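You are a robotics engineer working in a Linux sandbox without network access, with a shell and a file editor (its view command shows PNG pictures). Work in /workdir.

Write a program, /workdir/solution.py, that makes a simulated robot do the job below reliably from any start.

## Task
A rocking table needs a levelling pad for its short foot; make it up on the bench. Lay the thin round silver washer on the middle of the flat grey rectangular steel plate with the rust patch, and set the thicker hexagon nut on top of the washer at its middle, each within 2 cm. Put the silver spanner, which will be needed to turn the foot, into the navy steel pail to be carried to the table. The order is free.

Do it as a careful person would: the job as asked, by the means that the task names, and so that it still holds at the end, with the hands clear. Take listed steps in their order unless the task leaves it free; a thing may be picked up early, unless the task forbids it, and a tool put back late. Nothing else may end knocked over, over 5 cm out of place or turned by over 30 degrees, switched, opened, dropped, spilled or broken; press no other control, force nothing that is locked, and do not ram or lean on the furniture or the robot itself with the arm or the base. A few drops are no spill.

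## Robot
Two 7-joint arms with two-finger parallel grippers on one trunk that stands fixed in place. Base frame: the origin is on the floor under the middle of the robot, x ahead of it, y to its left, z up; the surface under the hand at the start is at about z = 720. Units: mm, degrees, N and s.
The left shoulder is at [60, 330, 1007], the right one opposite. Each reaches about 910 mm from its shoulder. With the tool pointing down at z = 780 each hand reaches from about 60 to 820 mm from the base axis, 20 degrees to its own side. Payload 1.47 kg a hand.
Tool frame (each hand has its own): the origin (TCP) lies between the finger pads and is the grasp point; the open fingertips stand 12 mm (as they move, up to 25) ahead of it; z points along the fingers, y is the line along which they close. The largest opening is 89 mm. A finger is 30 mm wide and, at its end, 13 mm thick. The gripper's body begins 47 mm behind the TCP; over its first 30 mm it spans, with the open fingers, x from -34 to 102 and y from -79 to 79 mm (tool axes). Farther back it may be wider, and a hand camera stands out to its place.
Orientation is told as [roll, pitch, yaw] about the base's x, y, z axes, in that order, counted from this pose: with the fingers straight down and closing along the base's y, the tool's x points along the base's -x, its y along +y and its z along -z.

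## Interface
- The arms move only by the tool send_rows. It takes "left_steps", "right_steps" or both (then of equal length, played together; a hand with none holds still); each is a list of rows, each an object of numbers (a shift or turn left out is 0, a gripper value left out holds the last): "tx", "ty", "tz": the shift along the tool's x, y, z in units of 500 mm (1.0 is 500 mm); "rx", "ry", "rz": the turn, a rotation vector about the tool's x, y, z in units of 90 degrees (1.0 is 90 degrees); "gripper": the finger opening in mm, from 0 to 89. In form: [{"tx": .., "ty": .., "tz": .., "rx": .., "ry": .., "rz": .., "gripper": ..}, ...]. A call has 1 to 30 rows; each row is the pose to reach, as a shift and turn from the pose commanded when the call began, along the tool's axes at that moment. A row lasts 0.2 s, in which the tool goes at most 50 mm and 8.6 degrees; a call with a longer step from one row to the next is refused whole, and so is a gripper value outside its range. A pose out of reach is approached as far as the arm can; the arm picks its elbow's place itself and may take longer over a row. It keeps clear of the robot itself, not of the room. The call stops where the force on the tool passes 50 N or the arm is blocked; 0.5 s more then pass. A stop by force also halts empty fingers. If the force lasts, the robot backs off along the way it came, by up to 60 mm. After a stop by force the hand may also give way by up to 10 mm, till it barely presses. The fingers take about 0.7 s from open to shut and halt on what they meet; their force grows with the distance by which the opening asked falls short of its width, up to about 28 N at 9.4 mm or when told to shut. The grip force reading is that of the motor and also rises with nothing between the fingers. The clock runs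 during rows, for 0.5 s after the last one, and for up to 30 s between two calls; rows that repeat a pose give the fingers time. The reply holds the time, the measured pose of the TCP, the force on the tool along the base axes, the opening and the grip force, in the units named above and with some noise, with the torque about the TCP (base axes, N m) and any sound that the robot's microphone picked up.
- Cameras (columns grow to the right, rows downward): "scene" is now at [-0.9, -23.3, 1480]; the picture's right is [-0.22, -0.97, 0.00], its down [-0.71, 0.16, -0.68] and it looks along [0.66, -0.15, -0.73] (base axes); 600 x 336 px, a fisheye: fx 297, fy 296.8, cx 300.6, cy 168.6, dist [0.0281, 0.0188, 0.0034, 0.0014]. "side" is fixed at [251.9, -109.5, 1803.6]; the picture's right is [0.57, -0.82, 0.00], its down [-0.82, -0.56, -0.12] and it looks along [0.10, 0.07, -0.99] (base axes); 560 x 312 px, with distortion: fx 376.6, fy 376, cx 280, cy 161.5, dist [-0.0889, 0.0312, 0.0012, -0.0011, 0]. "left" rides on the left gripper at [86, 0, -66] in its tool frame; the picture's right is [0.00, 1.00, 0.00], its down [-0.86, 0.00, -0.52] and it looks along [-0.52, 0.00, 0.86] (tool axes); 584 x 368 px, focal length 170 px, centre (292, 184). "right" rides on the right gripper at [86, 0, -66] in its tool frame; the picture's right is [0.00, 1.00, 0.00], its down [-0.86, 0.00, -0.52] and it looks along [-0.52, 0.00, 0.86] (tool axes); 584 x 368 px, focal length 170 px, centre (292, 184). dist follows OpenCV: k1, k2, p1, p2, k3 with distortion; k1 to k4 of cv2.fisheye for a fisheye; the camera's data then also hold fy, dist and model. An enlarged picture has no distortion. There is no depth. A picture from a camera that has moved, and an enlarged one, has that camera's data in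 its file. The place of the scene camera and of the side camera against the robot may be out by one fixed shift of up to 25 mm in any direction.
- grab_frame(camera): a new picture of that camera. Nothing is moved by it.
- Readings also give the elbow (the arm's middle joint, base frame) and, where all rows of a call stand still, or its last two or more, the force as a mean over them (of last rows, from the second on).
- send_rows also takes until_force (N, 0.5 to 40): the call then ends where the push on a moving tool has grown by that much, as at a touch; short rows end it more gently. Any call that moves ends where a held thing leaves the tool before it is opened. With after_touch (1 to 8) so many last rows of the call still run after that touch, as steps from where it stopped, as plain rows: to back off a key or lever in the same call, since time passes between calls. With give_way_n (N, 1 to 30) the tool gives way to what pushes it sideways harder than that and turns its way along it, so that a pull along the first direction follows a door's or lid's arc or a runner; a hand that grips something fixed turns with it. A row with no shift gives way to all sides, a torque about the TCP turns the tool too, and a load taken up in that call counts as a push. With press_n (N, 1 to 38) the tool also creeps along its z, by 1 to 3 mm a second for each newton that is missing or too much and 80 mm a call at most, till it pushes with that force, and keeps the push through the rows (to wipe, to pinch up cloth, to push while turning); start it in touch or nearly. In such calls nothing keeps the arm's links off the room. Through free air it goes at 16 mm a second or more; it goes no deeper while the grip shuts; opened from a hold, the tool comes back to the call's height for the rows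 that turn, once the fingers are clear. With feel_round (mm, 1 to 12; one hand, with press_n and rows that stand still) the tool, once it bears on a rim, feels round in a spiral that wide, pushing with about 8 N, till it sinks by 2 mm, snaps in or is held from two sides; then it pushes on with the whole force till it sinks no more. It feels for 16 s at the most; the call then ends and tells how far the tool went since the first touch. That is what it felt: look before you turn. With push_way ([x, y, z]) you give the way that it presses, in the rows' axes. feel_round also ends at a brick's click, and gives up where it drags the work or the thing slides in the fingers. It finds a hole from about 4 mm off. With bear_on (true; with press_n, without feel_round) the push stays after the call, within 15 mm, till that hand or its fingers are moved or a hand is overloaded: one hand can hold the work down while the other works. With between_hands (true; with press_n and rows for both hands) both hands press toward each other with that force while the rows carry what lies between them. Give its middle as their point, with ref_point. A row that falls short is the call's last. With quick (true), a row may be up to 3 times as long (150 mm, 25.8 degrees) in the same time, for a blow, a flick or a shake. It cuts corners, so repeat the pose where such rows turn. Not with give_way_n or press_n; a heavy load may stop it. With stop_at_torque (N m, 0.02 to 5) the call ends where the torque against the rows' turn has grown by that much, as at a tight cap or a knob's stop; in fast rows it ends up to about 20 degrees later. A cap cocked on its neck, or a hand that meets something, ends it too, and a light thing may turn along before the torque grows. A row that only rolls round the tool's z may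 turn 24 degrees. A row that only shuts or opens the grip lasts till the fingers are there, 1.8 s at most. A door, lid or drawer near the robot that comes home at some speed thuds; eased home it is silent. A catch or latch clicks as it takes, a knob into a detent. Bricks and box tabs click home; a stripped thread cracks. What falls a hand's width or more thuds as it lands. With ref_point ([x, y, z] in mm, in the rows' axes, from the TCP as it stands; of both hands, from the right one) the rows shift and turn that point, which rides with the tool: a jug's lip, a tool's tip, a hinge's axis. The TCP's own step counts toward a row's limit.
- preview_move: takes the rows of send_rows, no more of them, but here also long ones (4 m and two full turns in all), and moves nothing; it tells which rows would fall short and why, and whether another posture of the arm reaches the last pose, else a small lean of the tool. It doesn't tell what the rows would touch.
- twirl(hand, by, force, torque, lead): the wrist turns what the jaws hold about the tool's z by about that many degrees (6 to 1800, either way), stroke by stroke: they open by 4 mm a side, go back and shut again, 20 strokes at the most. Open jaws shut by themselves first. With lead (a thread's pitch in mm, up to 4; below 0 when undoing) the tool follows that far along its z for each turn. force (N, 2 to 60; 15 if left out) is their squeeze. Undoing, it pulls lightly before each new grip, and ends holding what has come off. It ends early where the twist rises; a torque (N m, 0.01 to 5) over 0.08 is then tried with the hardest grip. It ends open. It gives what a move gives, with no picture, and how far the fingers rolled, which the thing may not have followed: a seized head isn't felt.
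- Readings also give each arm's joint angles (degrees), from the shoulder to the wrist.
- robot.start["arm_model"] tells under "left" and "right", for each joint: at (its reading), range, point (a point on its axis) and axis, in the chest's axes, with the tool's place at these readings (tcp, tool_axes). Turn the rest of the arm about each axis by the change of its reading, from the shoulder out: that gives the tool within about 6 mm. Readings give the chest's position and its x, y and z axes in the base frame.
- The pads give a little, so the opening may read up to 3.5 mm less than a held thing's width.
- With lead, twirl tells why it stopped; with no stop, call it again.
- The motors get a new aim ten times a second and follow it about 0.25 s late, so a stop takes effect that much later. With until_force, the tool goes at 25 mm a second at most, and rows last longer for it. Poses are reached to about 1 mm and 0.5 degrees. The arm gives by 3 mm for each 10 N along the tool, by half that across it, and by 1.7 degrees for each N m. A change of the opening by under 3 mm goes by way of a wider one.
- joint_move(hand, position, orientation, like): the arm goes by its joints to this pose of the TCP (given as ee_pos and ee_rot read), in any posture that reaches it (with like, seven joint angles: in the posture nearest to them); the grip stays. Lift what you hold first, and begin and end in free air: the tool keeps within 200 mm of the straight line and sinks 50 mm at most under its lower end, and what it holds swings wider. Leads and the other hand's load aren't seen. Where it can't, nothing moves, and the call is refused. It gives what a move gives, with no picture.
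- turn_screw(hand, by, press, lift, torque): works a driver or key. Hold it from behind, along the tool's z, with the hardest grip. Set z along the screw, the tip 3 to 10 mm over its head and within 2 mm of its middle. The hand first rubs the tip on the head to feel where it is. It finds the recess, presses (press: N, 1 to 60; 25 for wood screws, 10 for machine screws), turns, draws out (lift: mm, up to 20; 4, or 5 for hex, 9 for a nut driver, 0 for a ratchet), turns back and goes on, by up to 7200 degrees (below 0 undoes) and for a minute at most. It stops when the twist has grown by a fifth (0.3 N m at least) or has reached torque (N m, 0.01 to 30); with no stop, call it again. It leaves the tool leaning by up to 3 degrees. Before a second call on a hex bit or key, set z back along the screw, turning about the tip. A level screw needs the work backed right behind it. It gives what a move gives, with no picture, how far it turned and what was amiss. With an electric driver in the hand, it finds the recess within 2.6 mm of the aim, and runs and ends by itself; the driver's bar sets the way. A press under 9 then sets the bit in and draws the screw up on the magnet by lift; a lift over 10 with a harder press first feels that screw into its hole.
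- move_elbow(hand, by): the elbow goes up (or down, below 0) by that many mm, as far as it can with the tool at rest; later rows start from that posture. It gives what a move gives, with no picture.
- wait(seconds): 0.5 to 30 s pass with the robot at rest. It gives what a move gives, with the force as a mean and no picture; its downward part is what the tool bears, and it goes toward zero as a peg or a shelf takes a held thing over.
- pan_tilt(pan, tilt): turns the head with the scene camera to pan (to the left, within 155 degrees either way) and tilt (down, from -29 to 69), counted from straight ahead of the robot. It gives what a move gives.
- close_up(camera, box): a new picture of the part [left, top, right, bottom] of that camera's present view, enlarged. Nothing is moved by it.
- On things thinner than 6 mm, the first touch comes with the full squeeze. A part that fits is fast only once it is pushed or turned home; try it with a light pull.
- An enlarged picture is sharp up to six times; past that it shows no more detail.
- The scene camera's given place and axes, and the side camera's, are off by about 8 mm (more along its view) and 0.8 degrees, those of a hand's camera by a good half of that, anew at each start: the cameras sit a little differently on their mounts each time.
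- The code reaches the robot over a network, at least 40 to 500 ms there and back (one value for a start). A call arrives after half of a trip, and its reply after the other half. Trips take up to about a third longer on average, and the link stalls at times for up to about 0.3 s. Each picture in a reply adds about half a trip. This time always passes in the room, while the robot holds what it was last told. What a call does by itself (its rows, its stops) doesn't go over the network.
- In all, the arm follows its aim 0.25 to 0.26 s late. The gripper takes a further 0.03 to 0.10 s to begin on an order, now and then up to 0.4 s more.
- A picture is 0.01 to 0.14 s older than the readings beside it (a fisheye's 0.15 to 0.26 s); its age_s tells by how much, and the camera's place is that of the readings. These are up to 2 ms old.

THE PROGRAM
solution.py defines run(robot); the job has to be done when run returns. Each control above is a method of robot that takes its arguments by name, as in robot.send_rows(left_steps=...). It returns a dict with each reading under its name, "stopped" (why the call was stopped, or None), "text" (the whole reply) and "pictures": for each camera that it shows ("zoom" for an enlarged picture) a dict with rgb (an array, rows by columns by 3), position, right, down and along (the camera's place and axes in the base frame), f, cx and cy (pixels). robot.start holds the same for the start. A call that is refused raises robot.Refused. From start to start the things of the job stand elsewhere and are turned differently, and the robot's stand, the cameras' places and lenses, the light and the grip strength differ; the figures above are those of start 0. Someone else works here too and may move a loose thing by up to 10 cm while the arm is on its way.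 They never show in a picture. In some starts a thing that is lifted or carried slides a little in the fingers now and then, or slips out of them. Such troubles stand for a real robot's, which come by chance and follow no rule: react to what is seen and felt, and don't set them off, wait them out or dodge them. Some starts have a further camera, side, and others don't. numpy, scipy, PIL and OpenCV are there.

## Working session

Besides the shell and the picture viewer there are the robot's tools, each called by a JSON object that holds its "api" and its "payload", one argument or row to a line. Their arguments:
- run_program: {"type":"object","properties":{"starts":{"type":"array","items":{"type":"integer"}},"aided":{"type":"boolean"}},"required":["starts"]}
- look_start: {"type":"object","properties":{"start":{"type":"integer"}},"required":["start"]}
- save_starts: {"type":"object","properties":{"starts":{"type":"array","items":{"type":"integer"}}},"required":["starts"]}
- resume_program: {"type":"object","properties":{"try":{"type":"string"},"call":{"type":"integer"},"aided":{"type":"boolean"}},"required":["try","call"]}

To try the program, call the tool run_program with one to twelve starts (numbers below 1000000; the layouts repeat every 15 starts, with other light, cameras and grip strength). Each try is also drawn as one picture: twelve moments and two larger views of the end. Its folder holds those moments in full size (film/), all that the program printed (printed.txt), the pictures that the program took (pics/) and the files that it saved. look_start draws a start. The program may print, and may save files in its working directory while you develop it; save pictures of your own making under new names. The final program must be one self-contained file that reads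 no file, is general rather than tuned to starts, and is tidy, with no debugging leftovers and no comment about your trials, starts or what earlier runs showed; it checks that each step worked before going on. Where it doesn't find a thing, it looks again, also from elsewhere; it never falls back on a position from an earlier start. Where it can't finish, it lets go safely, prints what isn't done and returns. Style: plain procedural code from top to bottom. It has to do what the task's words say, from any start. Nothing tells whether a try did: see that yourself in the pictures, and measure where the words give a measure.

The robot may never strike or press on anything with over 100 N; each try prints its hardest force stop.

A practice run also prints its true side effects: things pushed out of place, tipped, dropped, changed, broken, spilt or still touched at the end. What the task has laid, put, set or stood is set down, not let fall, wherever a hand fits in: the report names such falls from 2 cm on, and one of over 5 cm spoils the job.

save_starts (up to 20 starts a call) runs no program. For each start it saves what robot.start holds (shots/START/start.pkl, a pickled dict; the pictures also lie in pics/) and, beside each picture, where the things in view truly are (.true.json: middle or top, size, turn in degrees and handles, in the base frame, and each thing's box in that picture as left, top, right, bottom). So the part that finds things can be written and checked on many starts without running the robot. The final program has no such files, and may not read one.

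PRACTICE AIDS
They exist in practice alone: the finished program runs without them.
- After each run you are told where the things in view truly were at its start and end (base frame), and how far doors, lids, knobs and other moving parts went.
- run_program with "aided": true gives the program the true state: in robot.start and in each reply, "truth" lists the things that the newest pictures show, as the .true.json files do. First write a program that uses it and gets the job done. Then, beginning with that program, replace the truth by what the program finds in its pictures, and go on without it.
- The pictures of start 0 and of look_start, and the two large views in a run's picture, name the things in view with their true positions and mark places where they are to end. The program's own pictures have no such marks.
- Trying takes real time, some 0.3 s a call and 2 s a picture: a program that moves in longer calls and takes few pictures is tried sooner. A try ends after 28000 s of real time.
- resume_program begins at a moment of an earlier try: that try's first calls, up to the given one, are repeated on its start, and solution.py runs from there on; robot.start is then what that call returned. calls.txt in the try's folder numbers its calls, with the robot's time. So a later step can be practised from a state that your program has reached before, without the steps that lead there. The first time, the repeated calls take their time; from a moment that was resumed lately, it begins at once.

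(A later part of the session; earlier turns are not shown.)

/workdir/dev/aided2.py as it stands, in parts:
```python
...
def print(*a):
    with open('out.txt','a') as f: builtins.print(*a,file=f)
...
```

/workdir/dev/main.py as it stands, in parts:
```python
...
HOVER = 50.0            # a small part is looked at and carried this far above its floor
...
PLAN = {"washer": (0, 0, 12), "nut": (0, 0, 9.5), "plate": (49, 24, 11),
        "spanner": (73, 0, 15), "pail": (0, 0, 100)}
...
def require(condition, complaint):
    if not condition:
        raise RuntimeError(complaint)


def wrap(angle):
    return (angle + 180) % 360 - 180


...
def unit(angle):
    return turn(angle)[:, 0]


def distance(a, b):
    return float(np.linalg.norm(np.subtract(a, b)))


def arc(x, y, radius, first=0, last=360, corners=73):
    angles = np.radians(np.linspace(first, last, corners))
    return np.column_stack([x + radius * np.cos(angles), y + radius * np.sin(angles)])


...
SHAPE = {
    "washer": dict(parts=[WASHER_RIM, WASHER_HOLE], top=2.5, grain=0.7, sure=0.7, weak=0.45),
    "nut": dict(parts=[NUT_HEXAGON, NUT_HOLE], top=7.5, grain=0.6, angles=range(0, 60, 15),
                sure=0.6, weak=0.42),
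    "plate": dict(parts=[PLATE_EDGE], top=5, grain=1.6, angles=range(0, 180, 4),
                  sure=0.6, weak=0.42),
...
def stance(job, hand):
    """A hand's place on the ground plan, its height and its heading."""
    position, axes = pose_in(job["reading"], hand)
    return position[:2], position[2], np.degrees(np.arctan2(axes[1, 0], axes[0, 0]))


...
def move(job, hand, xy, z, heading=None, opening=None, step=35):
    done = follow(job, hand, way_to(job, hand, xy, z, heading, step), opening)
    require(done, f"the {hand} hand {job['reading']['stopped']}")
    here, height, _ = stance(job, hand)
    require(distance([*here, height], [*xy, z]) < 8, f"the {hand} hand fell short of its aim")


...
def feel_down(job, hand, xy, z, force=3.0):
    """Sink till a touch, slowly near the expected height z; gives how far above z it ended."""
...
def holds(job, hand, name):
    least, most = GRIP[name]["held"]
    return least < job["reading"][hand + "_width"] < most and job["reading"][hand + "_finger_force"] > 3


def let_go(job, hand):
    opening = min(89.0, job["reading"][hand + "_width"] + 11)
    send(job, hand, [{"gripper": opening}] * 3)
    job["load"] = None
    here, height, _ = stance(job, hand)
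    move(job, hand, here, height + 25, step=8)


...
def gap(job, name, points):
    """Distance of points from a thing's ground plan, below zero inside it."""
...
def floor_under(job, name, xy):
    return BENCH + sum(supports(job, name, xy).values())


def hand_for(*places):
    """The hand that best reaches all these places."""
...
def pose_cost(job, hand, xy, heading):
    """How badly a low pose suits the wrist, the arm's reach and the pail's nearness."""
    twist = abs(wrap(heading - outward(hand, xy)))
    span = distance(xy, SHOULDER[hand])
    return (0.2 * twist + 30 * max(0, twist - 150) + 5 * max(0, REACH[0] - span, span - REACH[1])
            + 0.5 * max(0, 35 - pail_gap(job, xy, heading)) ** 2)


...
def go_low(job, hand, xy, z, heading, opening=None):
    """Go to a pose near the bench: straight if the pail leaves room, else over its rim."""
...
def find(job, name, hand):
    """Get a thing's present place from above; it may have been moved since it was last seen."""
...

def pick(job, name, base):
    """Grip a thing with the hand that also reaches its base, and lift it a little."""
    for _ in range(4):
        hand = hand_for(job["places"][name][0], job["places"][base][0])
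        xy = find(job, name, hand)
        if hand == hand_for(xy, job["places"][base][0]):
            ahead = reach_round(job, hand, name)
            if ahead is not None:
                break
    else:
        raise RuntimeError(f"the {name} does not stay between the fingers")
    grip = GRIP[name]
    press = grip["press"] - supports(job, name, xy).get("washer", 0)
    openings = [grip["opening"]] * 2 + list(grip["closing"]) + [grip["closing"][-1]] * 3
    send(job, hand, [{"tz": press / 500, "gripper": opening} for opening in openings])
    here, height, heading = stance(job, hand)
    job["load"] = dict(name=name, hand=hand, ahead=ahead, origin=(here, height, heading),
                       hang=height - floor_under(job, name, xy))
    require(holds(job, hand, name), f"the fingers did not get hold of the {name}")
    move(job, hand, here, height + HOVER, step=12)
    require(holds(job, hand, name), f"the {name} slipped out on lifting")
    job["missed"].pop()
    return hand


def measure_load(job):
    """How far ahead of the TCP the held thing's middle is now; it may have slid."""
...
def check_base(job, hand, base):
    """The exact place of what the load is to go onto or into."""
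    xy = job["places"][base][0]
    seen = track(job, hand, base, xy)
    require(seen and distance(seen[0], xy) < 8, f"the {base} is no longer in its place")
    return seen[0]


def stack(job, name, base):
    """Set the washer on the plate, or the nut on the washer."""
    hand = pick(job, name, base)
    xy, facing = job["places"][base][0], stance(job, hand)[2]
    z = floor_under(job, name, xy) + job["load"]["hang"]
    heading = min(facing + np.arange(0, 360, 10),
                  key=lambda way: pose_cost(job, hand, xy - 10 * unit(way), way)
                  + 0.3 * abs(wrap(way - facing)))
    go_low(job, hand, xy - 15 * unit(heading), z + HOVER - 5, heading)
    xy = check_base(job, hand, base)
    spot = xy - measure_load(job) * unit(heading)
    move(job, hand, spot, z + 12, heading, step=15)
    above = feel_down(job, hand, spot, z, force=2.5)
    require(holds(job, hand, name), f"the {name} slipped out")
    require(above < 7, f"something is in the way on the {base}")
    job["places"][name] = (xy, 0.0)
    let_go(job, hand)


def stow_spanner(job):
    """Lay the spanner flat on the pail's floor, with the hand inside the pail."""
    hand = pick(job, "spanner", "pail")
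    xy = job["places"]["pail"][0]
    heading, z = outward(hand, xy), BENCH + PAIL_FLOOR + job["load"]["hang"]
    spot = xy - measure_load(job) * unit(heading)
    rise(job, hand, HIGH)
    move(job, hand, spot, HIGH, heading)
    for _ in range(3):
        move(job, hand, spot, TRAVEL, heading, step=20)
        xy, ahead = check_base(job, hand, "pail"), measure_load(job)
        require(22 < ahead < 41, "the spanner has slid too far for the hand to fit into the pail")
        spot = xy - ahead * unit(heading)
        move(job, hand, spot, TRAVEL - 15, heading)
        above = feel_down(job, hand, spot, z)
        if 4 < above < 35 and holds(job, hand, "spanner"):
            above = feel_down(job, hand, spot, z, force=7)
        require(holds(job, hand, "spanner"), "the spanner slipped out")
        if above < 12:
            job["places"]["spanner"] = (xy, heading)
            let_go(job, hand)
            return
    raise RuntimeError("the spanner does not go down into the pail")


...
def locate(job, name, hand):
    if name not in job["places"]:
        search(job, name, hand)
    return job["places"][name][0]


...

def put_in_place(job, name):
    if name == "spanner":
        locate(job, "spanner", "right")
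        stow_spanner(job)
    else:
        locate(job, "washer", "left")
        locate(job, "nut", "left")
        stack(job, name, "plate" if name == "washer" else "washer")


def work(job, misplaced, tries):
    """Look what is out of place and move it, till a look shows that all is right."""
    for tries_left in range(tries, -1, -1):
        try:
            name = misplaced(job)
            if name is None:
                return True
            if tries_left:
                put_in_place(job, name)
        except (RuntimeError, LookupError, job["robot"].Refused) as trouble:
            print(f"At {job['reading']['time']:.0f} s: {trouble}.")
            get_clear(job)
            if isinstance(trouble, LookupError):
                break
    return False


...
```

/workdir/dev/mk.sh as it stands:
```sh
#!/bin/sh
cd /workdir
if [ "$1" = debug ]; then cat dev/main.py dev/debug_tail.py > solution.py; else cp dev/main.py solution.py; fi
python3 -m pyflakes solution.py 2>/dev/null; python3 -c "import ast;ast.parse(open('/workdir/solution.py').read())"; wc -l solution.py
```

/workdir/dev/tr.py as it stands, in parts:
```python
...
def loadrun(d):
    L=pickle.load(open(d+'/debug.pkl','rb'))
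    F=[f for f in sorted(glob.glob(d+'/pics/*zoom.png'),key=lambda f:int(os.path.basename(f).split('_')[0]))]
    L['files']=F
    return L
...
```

```bash
cd /workdir && python3 dev/q2.py 'runs/013_*'; grep -n -i "slip\|left the tool" runs/00[5-9]*/printed.txt | cut -c1-200 | head -20
```

```text
('held nut', 'between_fingers', 'hover') 8 score min 0.48 (013_start11:152) p10 0.49 med 0.52 err med 1.0 max 4.9 (013_start2:183)
('held nut', 'between_fingers', 'low') 8 score min 0.48 (013_start11:147) p10 0.58 med 0.64 err med 0.6 max 1.0 (013_start4:134)
('held spanner', 'between_fingers', 'high') 8 score min 0.66 (013_start1:110) p10 0.75 med 0.87 err med 1.1 max 1.4 (013_start10:093)
('held spanner', 'between_fingers', 'hover') 9 score min 0.60 (013_start8:070) p10 0.64 med 0.73 err med 0.8 max 1.6 (013_start6:053)
    ABSENT ('held spanner', 'between_fingers', 'low') 1 score max 0.06 (013_start1:084)
('held spanner', 'between_fingers', 'low') 9 score min 0.82 (013_start2:092) p10 0.83 med 0.84 err med 0.7 max 1.1 (013_start11:049)
('held washer', 'between_fingers', 'hover') 8 score min 0.75 (013_start11:128) p10 0.80 med 0.90 err med 0.8 max 1.3 (013_start1:166)
    ABSENT ('held washer', 'between_fingers', 'low') 1 score max 0.10 (013_start6:109)
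('held washer', 'between_fingers', 'low') 8 score min 0.97 (013_start14:106) p10 0.97 med 0.98 err med 0.5 max 1.1 (013_start14:106)
    ABSENT ('nut', 'likely_places', 'high') 26 score max 0.30 (013_start1:147)
('nut', 'likely_places', 'high') 8 score min 0.70 (013_start11:110) p10 0.73 med 0.80 err med 1.1 max 2.8 (013_start14:093)
('nut', 'reach_round', 'hover') 8 score min 0.66 (013_start11:143) p10 0.69 med 0.77 err med 0.5 max 0.8 (013_start14:127)
('nut', 'seen_from_above', 'high') 16 score min 0.82 (013_start2:142) p10 0.84 med 0.86 err med 0.7 max 1.4 (013_start1:151)
    ABSENT ('nut hole', 'part_to_stack', 'high') 16 score max 0.39 (013_start2:165)
('nut hole', 'part_to_stack', 'high') 8 score min 0.92 (013_start2:193) p10 0.96 med 0.98 err med 0.6 max 1.2 (013_start14:145)
('pail', 'check_base', 'high') 8 score min 0.49 (013_start14:056) p10 0.53 med 0.58 err med 0.9 max 1.3 (013_start10:092)
    ABSENT ('pail', 'likely_places', 'high') 3 score max 0.24 (013_start1:061)
('pail', 'likely_places', 'high') 8 score min 0.33 (013_start8:041) p10 0.49 med 0.84 err med 0.6 max 2.2 (013_start8:041)
('pail', 'seen_from_above', 'high') 25 score min 0.79 (013_start8:045) p10 0.81 med 0.83 err med 0.8 max 1.3 (013_start4:029)
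('plate', 'check_base', 'hover') 8 score min 0.70 (013_start2:154) p10 0.74 med 0.81 err med 0.6 max 0.9 (013_start8:144)
    ABSENT ('plate', 'likely_places', 'high') 16 score max 0.36 (013_start4:077)
('plate', 'likely_places', 'high') 8 score min 0.94 (013_start10:109) p10 0.95 med 0.96 err med 0.9 max 1.7 (013_start14:073)
('plate', 'seen_from_above', 'high') 32 score min 0.94 (013_start1:197) p10 0.95 med 0.95 err med 0.8 max 1.3 (013_start4:147)
    ABSENT ('spanner', 'likely_places', 'high') 27 score max 0.33 (013_start2:040)
('spanner', 'likely_places', 'high') 9 score min 0.48 (013_start4:034) p10 0.49 med 0.75 err med 0.7 max 2.4 (013_start14:033)
('spanner', 'reach_round', 'hover') 10 score min 0.73 (013_start1:080) p10 0.73 med 0.76 err med 1.5 max 3.1 (013_start14:043)
    ABSENT ('spanner', 'seen_from_above', 'high') 1 score max 0.05 (013_start1:088)
('spanner', 'seen_from_above', 'high') 18 score min 0.84 (013_start2:086) p10 0.85 med 0.89 err med 0.8 max 1.5 (013_start8:057)
    ABSENT ('spanner', 'spanner_to_stow', 'high') 9 score max 0.09 (013_start8:048)
('spanner', 'spanner_to_stow', 'high') 8 score min 0.67 (013_start2:113) p10 0.70 med 0.78 err med 0.8 max 1.7 (013_start1:121)
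('washer', 'check_base', 'hover') 8 score min 0.90 (013_start8:169) p10 0.91 med 0.93 err med 0.6 max 1.1 (013_start14:135)
    ABSENT ('washer', 'likely_places', 'high') 16 score max 0.39 (013_start6:089)
('washer', 'likely_places', 'high') 9 score min 0.90 (013_start11:089) p10 0.91 med 0.94 err med 0.6 max 2.0 (013_start14:085)
    ABSENT ('washer', 'part_to_stack', 'high') 8 score max 0.04 (013_start8:101)
('washer', 'part_to_stack', 'high') 8 score min 0.93 (013_start8:156) p10 0.93 med 0.94 err med 0.9 max 1.0 (013_start14:122)
('washer', 'reach_round', 'hover') 9 score min 0.96 (013_start2:146) p10 0.97 med 0.98 err med 0.4 max 0.9 (013_start14:103)
    ABSENT ('washer', 'seen_from_above', 'high') 1 score max 0.03 (013_start6:112)
('washer', 'seen_from_above', 'high') 17 score min 0.94 (013_start8:108) p10 0.95 med 0.96 err med 0.8 max 1.2 (013_start11:093)
('washer rim', 'part_to_stack', 'high') 8 score min 0.66 (013_start2:194) p10 0.80 med 0.92 err med 0.7 max 1.2 (013_start14:147)
runs/005_start0/printed.txt:26:44.6 move left [421.  155.  796.9] 0 err [  1.5  -0.5 -41.6] 0.1 [0.1, 0.1] 0.0 22.7 [0.3, -1.0, 2.1] [ 15  13  10 143  -5  24  30] stopped in row 3 (left hand): the hel
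runs/006_start0/printed.txt:5:16.3 move left [351.  204.  774.9] 0 err [  0.7   1.  -20.1] -0.1 [-0.4, 0.2] 0.0 22.5 [-0.8, -0.3, 0.8] [  6   1  17 160  -2  19  25] stopped in row 3 (left hand): the h
runs/006_start0/printed.txt:16:37.1 move left [352.  200.  774.7] 0 err [  0.3  -0.5 -23.9] 0.1 [0.0, 0.1] 0.0 23.0 [-0.9, 0.0, 0.1] [  6   2  18 160  -2  18  26] stopped in row 3 (left hand): the hel
```

```bash
cd /workdir && python3 - <<'EOF'
s=open('dev/main.py').read()
def rep(a,b,n=1):
    global s
    assert s.count(a)==n,(a,s.count(a))
    s=s.replace(a,b)
def between(a,b,new):
    global s
    i=s.index(a);j=s.index(b,i) if b else len(s)
    s=s[:i]+new+s[j:]
between('def stack(','def stow_spanner(','''def carry_over(job, xy):
    """Bring the held part a little short of xy, where the camera sees past it."""
    load = job["load"]
    hand, facing = load["hand"], stance(job, load["hand"])[2]
    heading = min(facing + np.arange(0, 360, 10),
                  key=lambda way: pose_cost(job, hand, xy - 10 * unit(way), way)
                  + 0.3 * abs(wrap(way - facing)))
    z = floor_under(job, load["name"], xy) + load["hang"]
    go_low(job, hand, xy - 15 * unit(heading), z + HOVER - 5, heading)


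def set_down(job, xy):
    """Lower the held part till it touches, with its middle at xy, and let go."""
    load = job["load"]
    hand, name = load["hand"], load["name"]
    heading, z = stance(job, hand)[2], floor_under(job, name, xy) + load["hang"]
    spot = xy - measure_load(job) * unit(heading)
    move(job, hand, spot, z + 12, heading, step=15)
    above = feel_down(job, hand, spot, z, force=2.5)
    require(holds(job, hand, name), f"the {name} slipped out")
    require(above < 7, f"something is in the way of the {name}")
    job["places"][name] = (xy, 0.0)
    let_go(job, hand)


def stack(job, name, base):
    """Set the washer on the plate, or the nut on the washer."""
    hand = pick(job, name, job["places"][base][0])
    carry_over(job, job["places"][base][0])
    set_down(job, check_base(job, hand, base))


def set_nut_aside(job):
    """Take the nut off the plate, to a free place on the robot's side of it."""
    middle = job["places"]["plate"][0]
    spots = arc(*middle, 105, 120, 240, 13)
    room = np.min([gap(job, name, spots) - (50 if name == "pail" else 0) for name in PLAN], axis=0)
    xy = spots[np.argmax(np.minimum(room, 40) - np.maximum(0, 330 - spots[:, 0]))]
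    pick(job, "nut", xy)
    carry_over(job, xy)
    set_down(job, xy)


''')
rep('''def pick(job, name, base):
    """Grip a thing with the hand that also reaches its base, and lift it a little."""
    for _ in range(4):
        hand = hand_for(job["places"][name][0], job["places"][base][0])
        xy = find(job, name, hand)
        if hand == hand_for(xy, job["places"][base][0]):''','''def pick(job, name, goal):
    """Grip a thing with a hand that also reaches its goal, and lift it a little."""
    for _ in range(4):
        hand = hand_for(job["places"][name][0], goal)
        xy = find(job, name, hand)
        if hand == hand_for(xy, goal):''')
rep('''    hand = pick(job, "spanner", "pail")
    xy = job["places"]["pail"][0]
''','''    xy = job["places"]["pail"][0]
    hand = pick(job, "spanner", xy)
''')
between('def put_in_place(','def work(','''def put_in_place(job, name):
    if name == "spanner":
        locate(job, "spanner", "right")
        stow_spanner(job)
    elif name == "nut":
        locate(job, "nut", "left")
        stack(job, "nut", "washer")
    elif distance(locate(job, "nut", "left"), job["places"]["plate"][0]) < 35:
        set_nut_aside(job)
    else:
        locate(job, "washer", "left")
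        stack(job, "washer", "plate")


''')
open('dev/main.py','w').write(s)
EOF
dev/mk.sh debug; python3 dev/trace.py runs/009_start1 2>/dev/null | head -30 | cut -c1-200
```

```text
908 solution.py
== runs/009_start1
  11.4-12.6 washer moved [399. 180. 721.] [429. 230. 721.] tilt 0 [398.4, 180.3, 753.2] 
  12.6-14.6 washer moved [429. 230. 721.] [445. 256. 721.] tilt 0 [398.7, 180.5, 744.4] stopped in row 7 (left hand): the force on the tool changed 
  20.7-25.2 washer moved [445. 256. 721.] [445. 265. 721.] tilt 0 [446.3, 256.5, 766.9] stopped in row 4 (left hand): the held thing left the tool; 
  32.8-42.1 washer moved [445. 265. 721.] [442. 265. 769.] tilt 0 [442.9, 265.3, 793.0] 
  57.1-61.9 washer moved [444. 265. 721.] [443. 264. 769.] tilt 0 [442.9, 264.4, 792.9] 
  61.9-63.5 washer left hand [443. 264. 769.] [415. 122. 721.] tilt 0 [444.1, 204.7, 791.9] stopped in row 2 (left hand): the held thing left the tool; 
  82.0-87.1 steel hanger plate moved [475. 127. 722.] [476. 130. 722.] tilt 0 [415.5, 122.1, 799.6] 
  137.6-144.4 spanner moved [ 385. -204.  724.] [ 386. -206.  903.] tilt 1 [379.5, -175.7, 924.7] 
  164.2-170.2 spanner moved [ 386. -204.  724.] [ 386. -194.  724.] tilt 1 [380.6, -175.9, 858.3] stopped in row 9 (right hand): the held thing left the tool;
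  177.6-184.0 spanner moved [ 386. -194.  724.] [ 386. -196.  903.] tilt 1 [379.0, -166.5, 924.7] 
  202.4-209.8 spanner moved [ 388. -195.  724.] [ 387. -196.  900.] tilt 3 [380.0, -165.0, 922.4] 
  209.8-211.8 spanner left hand [ 387. -196.  900.] [ 348. -260.  724.] tilt 1 [341.8, -226.1, 922.6] 
  220.9-227.2 spanner moved [ 348. -260.  724.] [ 349. -262.  903.] tilt 1 [341.1, -233.1, 924.6] 
  245.5-251.8 spanner moved [ 351. -260.  724.] [ 351. -260.  901.] tilt 1 [342.4, -231.6, 922.2] 
```

{"api": "run_program", "payload": {
  "starts": [20,21,22,23,24,25,26,27,28,29,30,31],
  "aided": true
}}

```text
start 20: the program ran to its end; ended at 216 s after 146 calls; force stops 0; side effects: none; picture: runs/014_start20/film.png
truly, at the start (base frame, mm): washer middle [412.0, 233.0, 721.0], turned 16.0 degrees; steel hanger plate middle [466.0, 84.0, 722.0], turned -19.0 degrees; nut middle [306.0, 116.0, 724.0], turned -172.0 degrees; spanner middle [355.0, -145.0, 724.0], turned -56.0 degrees; navy steel pail middle [602.0, -156.0, 795.0], turned -20.0 degrees
truly, at the end (base frame, mm): washer middle [465.0, 84.0, 726.0], turned 16.0 degrees; steel hanger plate middle [466.0, 84.0, 722.0], turned -19.0 degrees; nut middle [467.0, 82.0, 732.0], turned -171.0 degrees; spanner middle [604.0, -155.0, 728.0], turned 19.0 degrees; navy steel pail middle [602.0, -156.0, 795.0], turned -20.0 degrees
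At 73 s: the right hand stopped in row 11 (right hand): the held thing left the tool; the commanded pose is now the measured one.
The washer is 1 mm off the plate's middle, the nut 2 mm off the washer's.
The spanner is in the pail.
The pad is made up.

start 21: the program ran to its end; ended at 221 s after 124 calls; force stops 0; side effects: none; picture: runs/014_start21/film.png
truly, at the start (base frame, mm): washer middle [356.0, 198.0, 721.0], turned 72.0 degrees; steel hanger plate middle [410.0, 126.0, 722.0], turned 6.0 degrees; nut middle [306.0, 32.0, 724.0], turned 53.0 degrees; spanner middle [305.0, -196.0, 724.0], turned 178.0 degrees; navy steel pail middle [602.0, -133.0, 795.0], turned -145.0 degrees
truly, at the end (base frame, mm): washer middle [411.0, 126.0, 726.0], turned 72.0 degrees; steel hanger plate middle [410.0, 126.0, 722.0], turned 6.0 degrees; nut middle [411.0, 124.0, 732.0], turned 55.0 degrees; spanner middle [602.0, -132.0, 728.0], turned 21.0 degrees; navy steel pail middle [602.0, -133.0, 795.0], turned -145.0 degrees; chrome heat shield middle [625.0, 285.0, 728.0], turned -76.0 degrees
The washer is 1 mm off the plate's middle, the nut 2 mm off the washer's.
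The spanner is in the pail.
The pad is made up.

start 22: the program ran to its end; ended at 242 s after 175 calls; force stops 0; side effects: none; picture: runs/014_start22/film.png
truly, at the start (base frame, mm): washer middle [334.0, 109.0, 721.0], turned 126.0 degrees; steel hanger plate middle [389.0, -17.0, 722.0], turned -97.0 degrees; nut middle [233.0, 56.0, 724.0], turned 122.0 degrees; spanner middle [298.0, -208.0, 724.0], turned 57.0 degrees; navy steel pail middle [616.0, -76.0, 795.0], turned 87.0 degrees
truly, at the end (base frame, mm): washer middle [390.0, -17.0, 726.0], turned 126.0 degrees; steel hanger plate middle [389.0, -17.0, 722.0], turned -97.0 degrees; nut middle [391.0, -17.0, 732.0], turned 122.0 degrees; spanner middle [617.0, -75.0, 728.0], turned 25.0 degrees; navy steel pail middle [616.0, -76.0, 795.0], turned 87.0 degrees; chrome heat shield middle [625.0, 235.0, 728.0], turned -76.0 degrees
At 65 s: the spanner slipped out on lifting.
At 92 s: the right hand stopped in row 5 (right hand): the held thing left the tool; the commanded pose is now the measured one.
The washer is 2 mm off the plate's middle, the nut 1 mm off the washer's.
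The spanner is in the pail.
The pad is made up.

start 23: the program ran to its end; ended at 186 s after 136 calls; force stops 0; side effects: none; picture: runs/014_start23/film.png
truly, at the start (base frame, mm): washer middle [397.0, 240.0, 721.0], turned -24.0 degrees; steel hanger plate middle [471.0, 35.0, 722.0], turned 50.0 degrees; nut middle [258.0, 90.0, 724.0], turned 105.0 degrees; spanner middle [296.0, -140.0, 724.0], turned 150.0 degrees; navy steel pail middle [644.0, -184.0, 795.0], turned -84.0 degrees
truly, at the end (base frame, mm): washer middle [471.0, 34.0, 726.0], turned -31.0 degrees; steel hanger plate middle [471.0, 35.0, 722.0], turned 50.0 degrees; nut middle [472.0, 33.0, 732.0], turned 105.0 degrees; spanner middle [644.0, -183.0, 728.0], turned 15.0 degrees; navy steel pail middle [644.0, -184.0, 795.0], turned -84.0 degrees; chrome heat shield middle [625.0, 235.0, 728.0], turned -76.0 degrees
The washer is 1 mm off the plate's middle, the nut 1 mm off the washer's.
The spanner is in the pail.
The pad is made up.

start 24: the program ran to its end; ended at 223 s after 155 calls; force stops 0; side effects: none; picture: runs/014_start24/film.png
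truly, at the start (base frame, mm): washer middle [376.0, 130.0, 721.0], turned -64.0 degrees; steel hanger plate middle [530.0, 105.0, 722.0], turned -115.0 degrees; nut middle [345.0, 59.0, 724.0], turned 111.0 degrees; spanner middle [418.0, -26.0, 724.0], turned 169.0 degrees; navy steel pail middle [694.0, -97.0, 795.0], turned -91.0 degrees
truly, at the end (base frame, mm): washer middle [531.0, 105.0, 726.0], turned -64.0 degrees; steel hanger plate middle [530.0, 105.0, 722.0], turned -115.0 degrees; nut middle [530.0, 105.0, 732.0], turned 111.0 degrees; spanner middle [694.0, -97.0, 728.0], turned 21.0 degrees; navy steel pail middle [694.0, -97.0, 795.0], turned -91.0 degrees
The washer is 1 mm off the plate's middle, the nut 1 mm off the washer's.
The spanner is in the pail.
The pad is made up.

start 25: the program ran to its end; ended at 267 s after 170 calls; force stops 0; side effects: none; picture: runs/014_start25/film.png
truly, at the start (base frame, mm): washer middle [425.0, 214.0, 721.0], turned -136.0 degrees; steel hanger plate middle [559.0, 117.0, 722.0], turned 74.0 degrees; nut middle [390.0, 188.0, 724.0], turned 35.0 degrees; spanner middle [327.0, -167.0, 724.0], turned 157.0 degrees; navy steel pail middle [680.0, -208.0, 795.0], turned -101.0 degrees
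truly, at the end (base frame, mm): washer middle [560.0, 117.0, 726.0], turned -140.0 degrees; steel hanger plate middle [559.0, 117.0, 722.0], turned 74.0 degrees; nut middle [560.0, 116.0, 732.0], turned 36.0 degrees; spanner middle [678.0, -209.0, 728.0], turned 12.0 degrees; navy steel pail middle [680.0, -208.0, 795.0], turned -101.0 degrees
The washer is 1 mm off the plate's middle, the nut 1 mm off the washer's.
The spanner is in the pail.
The pad is made up.

start 26: the program ran to its end; ended at 211 s after 155 calls; force stops 0; side effects: none; picture: runs/014_start26/film.png
truly, at the start (base frame, mm): washer middle [264.0, 133.0, 721.0], turned 104.0 degrees; steel hanger plate middle [418.0, 63.0, 722.0], turned -36.0 degrees; nut middle [225.0, 6.0, 724.0], turned 102.0 degrees; spanner middle [276.0, -291.0, 724.0], turned 93.0 degrees; navy steel pail middle [473.0, -181.0, 795.0], turned 83.0 degrees; exhaust paint lid middle [625.0, 105.0, 722.0], turned -90.0 degrees; chrome heat shield middle [625.0, 235.0, 728.0], turned -76.0 degrees
truly, at the end (base frame, mm): washer middle [418.0, 63.0, 726.0], turned 94.0 degrees; steel hanger plate middle [418.0, 63.0, 722.0], turned -36.0 degrees; nut middle [418.0, 61.0, 732.0], turned 103.0 degrees; spanner middle [472.0, -179.0, 728.0], turned 21.0 degrees; navy steel pail middle [473.0, -181.0, 795.0], turned 83.0 degrees; chrome heat shield middle [625.0, 235.0, 728.0], turned -76.0 degrees
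At 169 s: the nut slipped out on lifting.
The washer is 0 mm off the plate's middle, the nut 1 mm off the washer's.
The spanner is in the pail.
The pad is made up.

start 27: the program ran to its end; ended at 173 s after 139 calls; force stops 0; side effects: none; picture: runs/014_start27/film.png
truly, at the start (base frame, mm): washer middle [348.0, 286.0, 721.0], turned 132.0 degrees; steel hanger plate middle [479.0, 117.0, 722.0], turned -179.0 degrees; nut middle [285.0, 132.0, 724.0], turned -87.0 degrees; spanner middle [298.0, -204.0, 724.0], turned 70.0 degrees; navy steel pail middle [511.0, -173.0, 795.0], turned -155.0 degrees
truly, at the end (base frame, mm): washer middle [480.0, 117.0, 726.0], turned 132.0 degrees; steel hanger plate middle [479.0, 117.0, 722.0], turned -179.0 degrees; nut middle [480.0, 117.0, 732.0], turned -87.0 degrees; spanner middle [511.0, -172.0, 728.0], turned 20.0 degrees; navy steel pail middle [511.0, -173.0, 795.0], turned -155.0 degrees; chrome heat shield middle [625.0, 235.0, 728.0], turned -76.0 degrees
The washer is 1 mm off the plate's middle, the nut 0 mm off the washer's.
The spanner is in the pail.
The pad is made up.

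start 28: the program ran to its end; ended at 207 s after 135 calls; force stops 0; side effects: none; picture: runs/014_start28/film.png
truly, at the start (base frame, mm): washer middle [326.0, 254.0, 721.0], turned -126.0 degrees; steel hanger plate middle [415.0, 203.0, 722.0], turned 101.0 degrees; nut middle [263.0, 72.0, 724.0], turned 10.0 degrees; spanner middle [325.0, -40.0, 724.0], turned 108.0 degrees; navy steel pail middle [623.0, -205.0, 795.0], turned -7.0 degrees; chrome heat shield middle [625.0, 235.0, 728.0], turned -76.0 degrees
truly, at the end (base frame, mm): washer middle [415.0, 204.0, 726.0], turned -125.0 degrees; steel hanger plate middle [415.0, 203.0, 722.0], turned 101.0 degrees; nut middle [415.0, 204.0, 732.0], turned 11.0 degrees; spanner middle [623.0, -204.0, 728.0], turned 13.0 degrees; navy steel pail middle [623.0, -205.0, 795.0], turned -7.0 degrees; chrome heat shield middle [625.0, 235.0, 728.0], turned -76.0 degrees
The washer is 2 mm off the plate's middle, the nut 1 mm off the washer's.
The spanner is in the pail.
The pad is made up.

start 29: the program ran to its end; ended at 251 s after 141 calls; force stops 0; side effects: none; picture: runs/014_start29/film.png
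truly, at the start (base frame, mm): washer middle [324.0, 125.0, 721.0], turned -83.0 degrees; steel hanger plate middle [468.0, 63.0, 722.0], turned 85.0 degrees; nut middle [271.0, 47.0, 724.0], turned -64.0 degrees; spanner middle [291.0, -168.0, 724.0], turned 137.0 degrees; navy steel pail middle [521.0, -148.0, 795.0], turned -43.0 degrees
truly, at the end (base frame, mm): washer middle [467.0, 63.0, 726.0], turned -83.0 degrees; steel hanger plate middle [468.0, 63.0, 722.0], turned 85.0 degrees; nut middle [468.0, 62.0, 732.0], turned -34.0 degrees; spanner middle [521.0, -147.0, 728.0], turned 23.0 degrees; navy steel pail middle [521.0, -148.0, 795.0], turned -43.0 degrees; chrome heat shield middle [625.0, 235.0, 728.0], turned -76.0 degrees
The washer is 1 mm off the plate's middle, the nut 1 mm off the washer's.
The spanner is in the pail.
The pad is made up.

start 30: the program ran to its end; ended at 244 s after 139 calls; force stops 0; side effects: none; picture: runs/014_start30/film.png
truly, at the start (base frame, mm): washer middle [351.0, 204.0, 721.0], turned 10.0 degrees; steel hanger plate middle [388.0, 15.0, 722.0], turned -35.0 degrees; nut middle [278.0, 15.0, 724.0], turned 176.0 degrees; spanner middle [302.0, -127.0, 724.0], turned 8.0 degrees; navy steel pail middle [620.0, -181.0, 795.0], turned -7.0 degrees
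truly, at the end (base frame, mm): washer middle [385.0, 16.0, 726.0], turned 10.0 degrees; steel hanger plate middle [388.0, 15.0, 722.0], turned -35.0 degrees; nut middle [387.0, 14.0, 732.0], turned 176.0 degrees; spanner middle [620.0, -181.0, 728.0], turned 16.0 degrees; navy steel pail middle [620.0, -181.0, 795.0], turned -7.0 degrees
The washer is 4 mm off the plate's middle, the nut 2 mm off the washer's.
The spanner is in the pail.
The pad is made up.

start 31: the program ran to its end; ended at 288 s after 172 calls; force stops 0; side effects: none; picture: runs/014_start31/film.png
truly, at the start (base frame, mm): washer middle [399.0, 180.0, 721.0], turned -7.0 degrees; steel hanger plate middle [475.0, 127.0, 722.0], turned -118.0 degrees; nut middle [339.0, -17.0, 724.0], turned 22.0 degrees; spanner middle [385.0, -204.0, 724.0], turned -79.0 degrees; navy steel pail middle [659.0, -185.0, 795.0], turned -72.0 degrees
truly, at the end (base frame, mm): washer middle [475.0, 125.0, 726.0], turned -7.0 degrees; steel hanger plate middle [475.0, 127.0, 722.0], turned -118.0 degrees; nut middle [474.0, 124.0, 732.0], turned 35.0 degrees; spanner middle [660.0, -184.0, 728.0], turned 15.0 degrees; navy steel pail middle [659.0, -185.0, 795.0], turned -72.0 degrees
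The washer is 2 mm off the plate's middle, the nut 1 mm off the washer's.
The spanner is in the pail.
The pad is made up.
```

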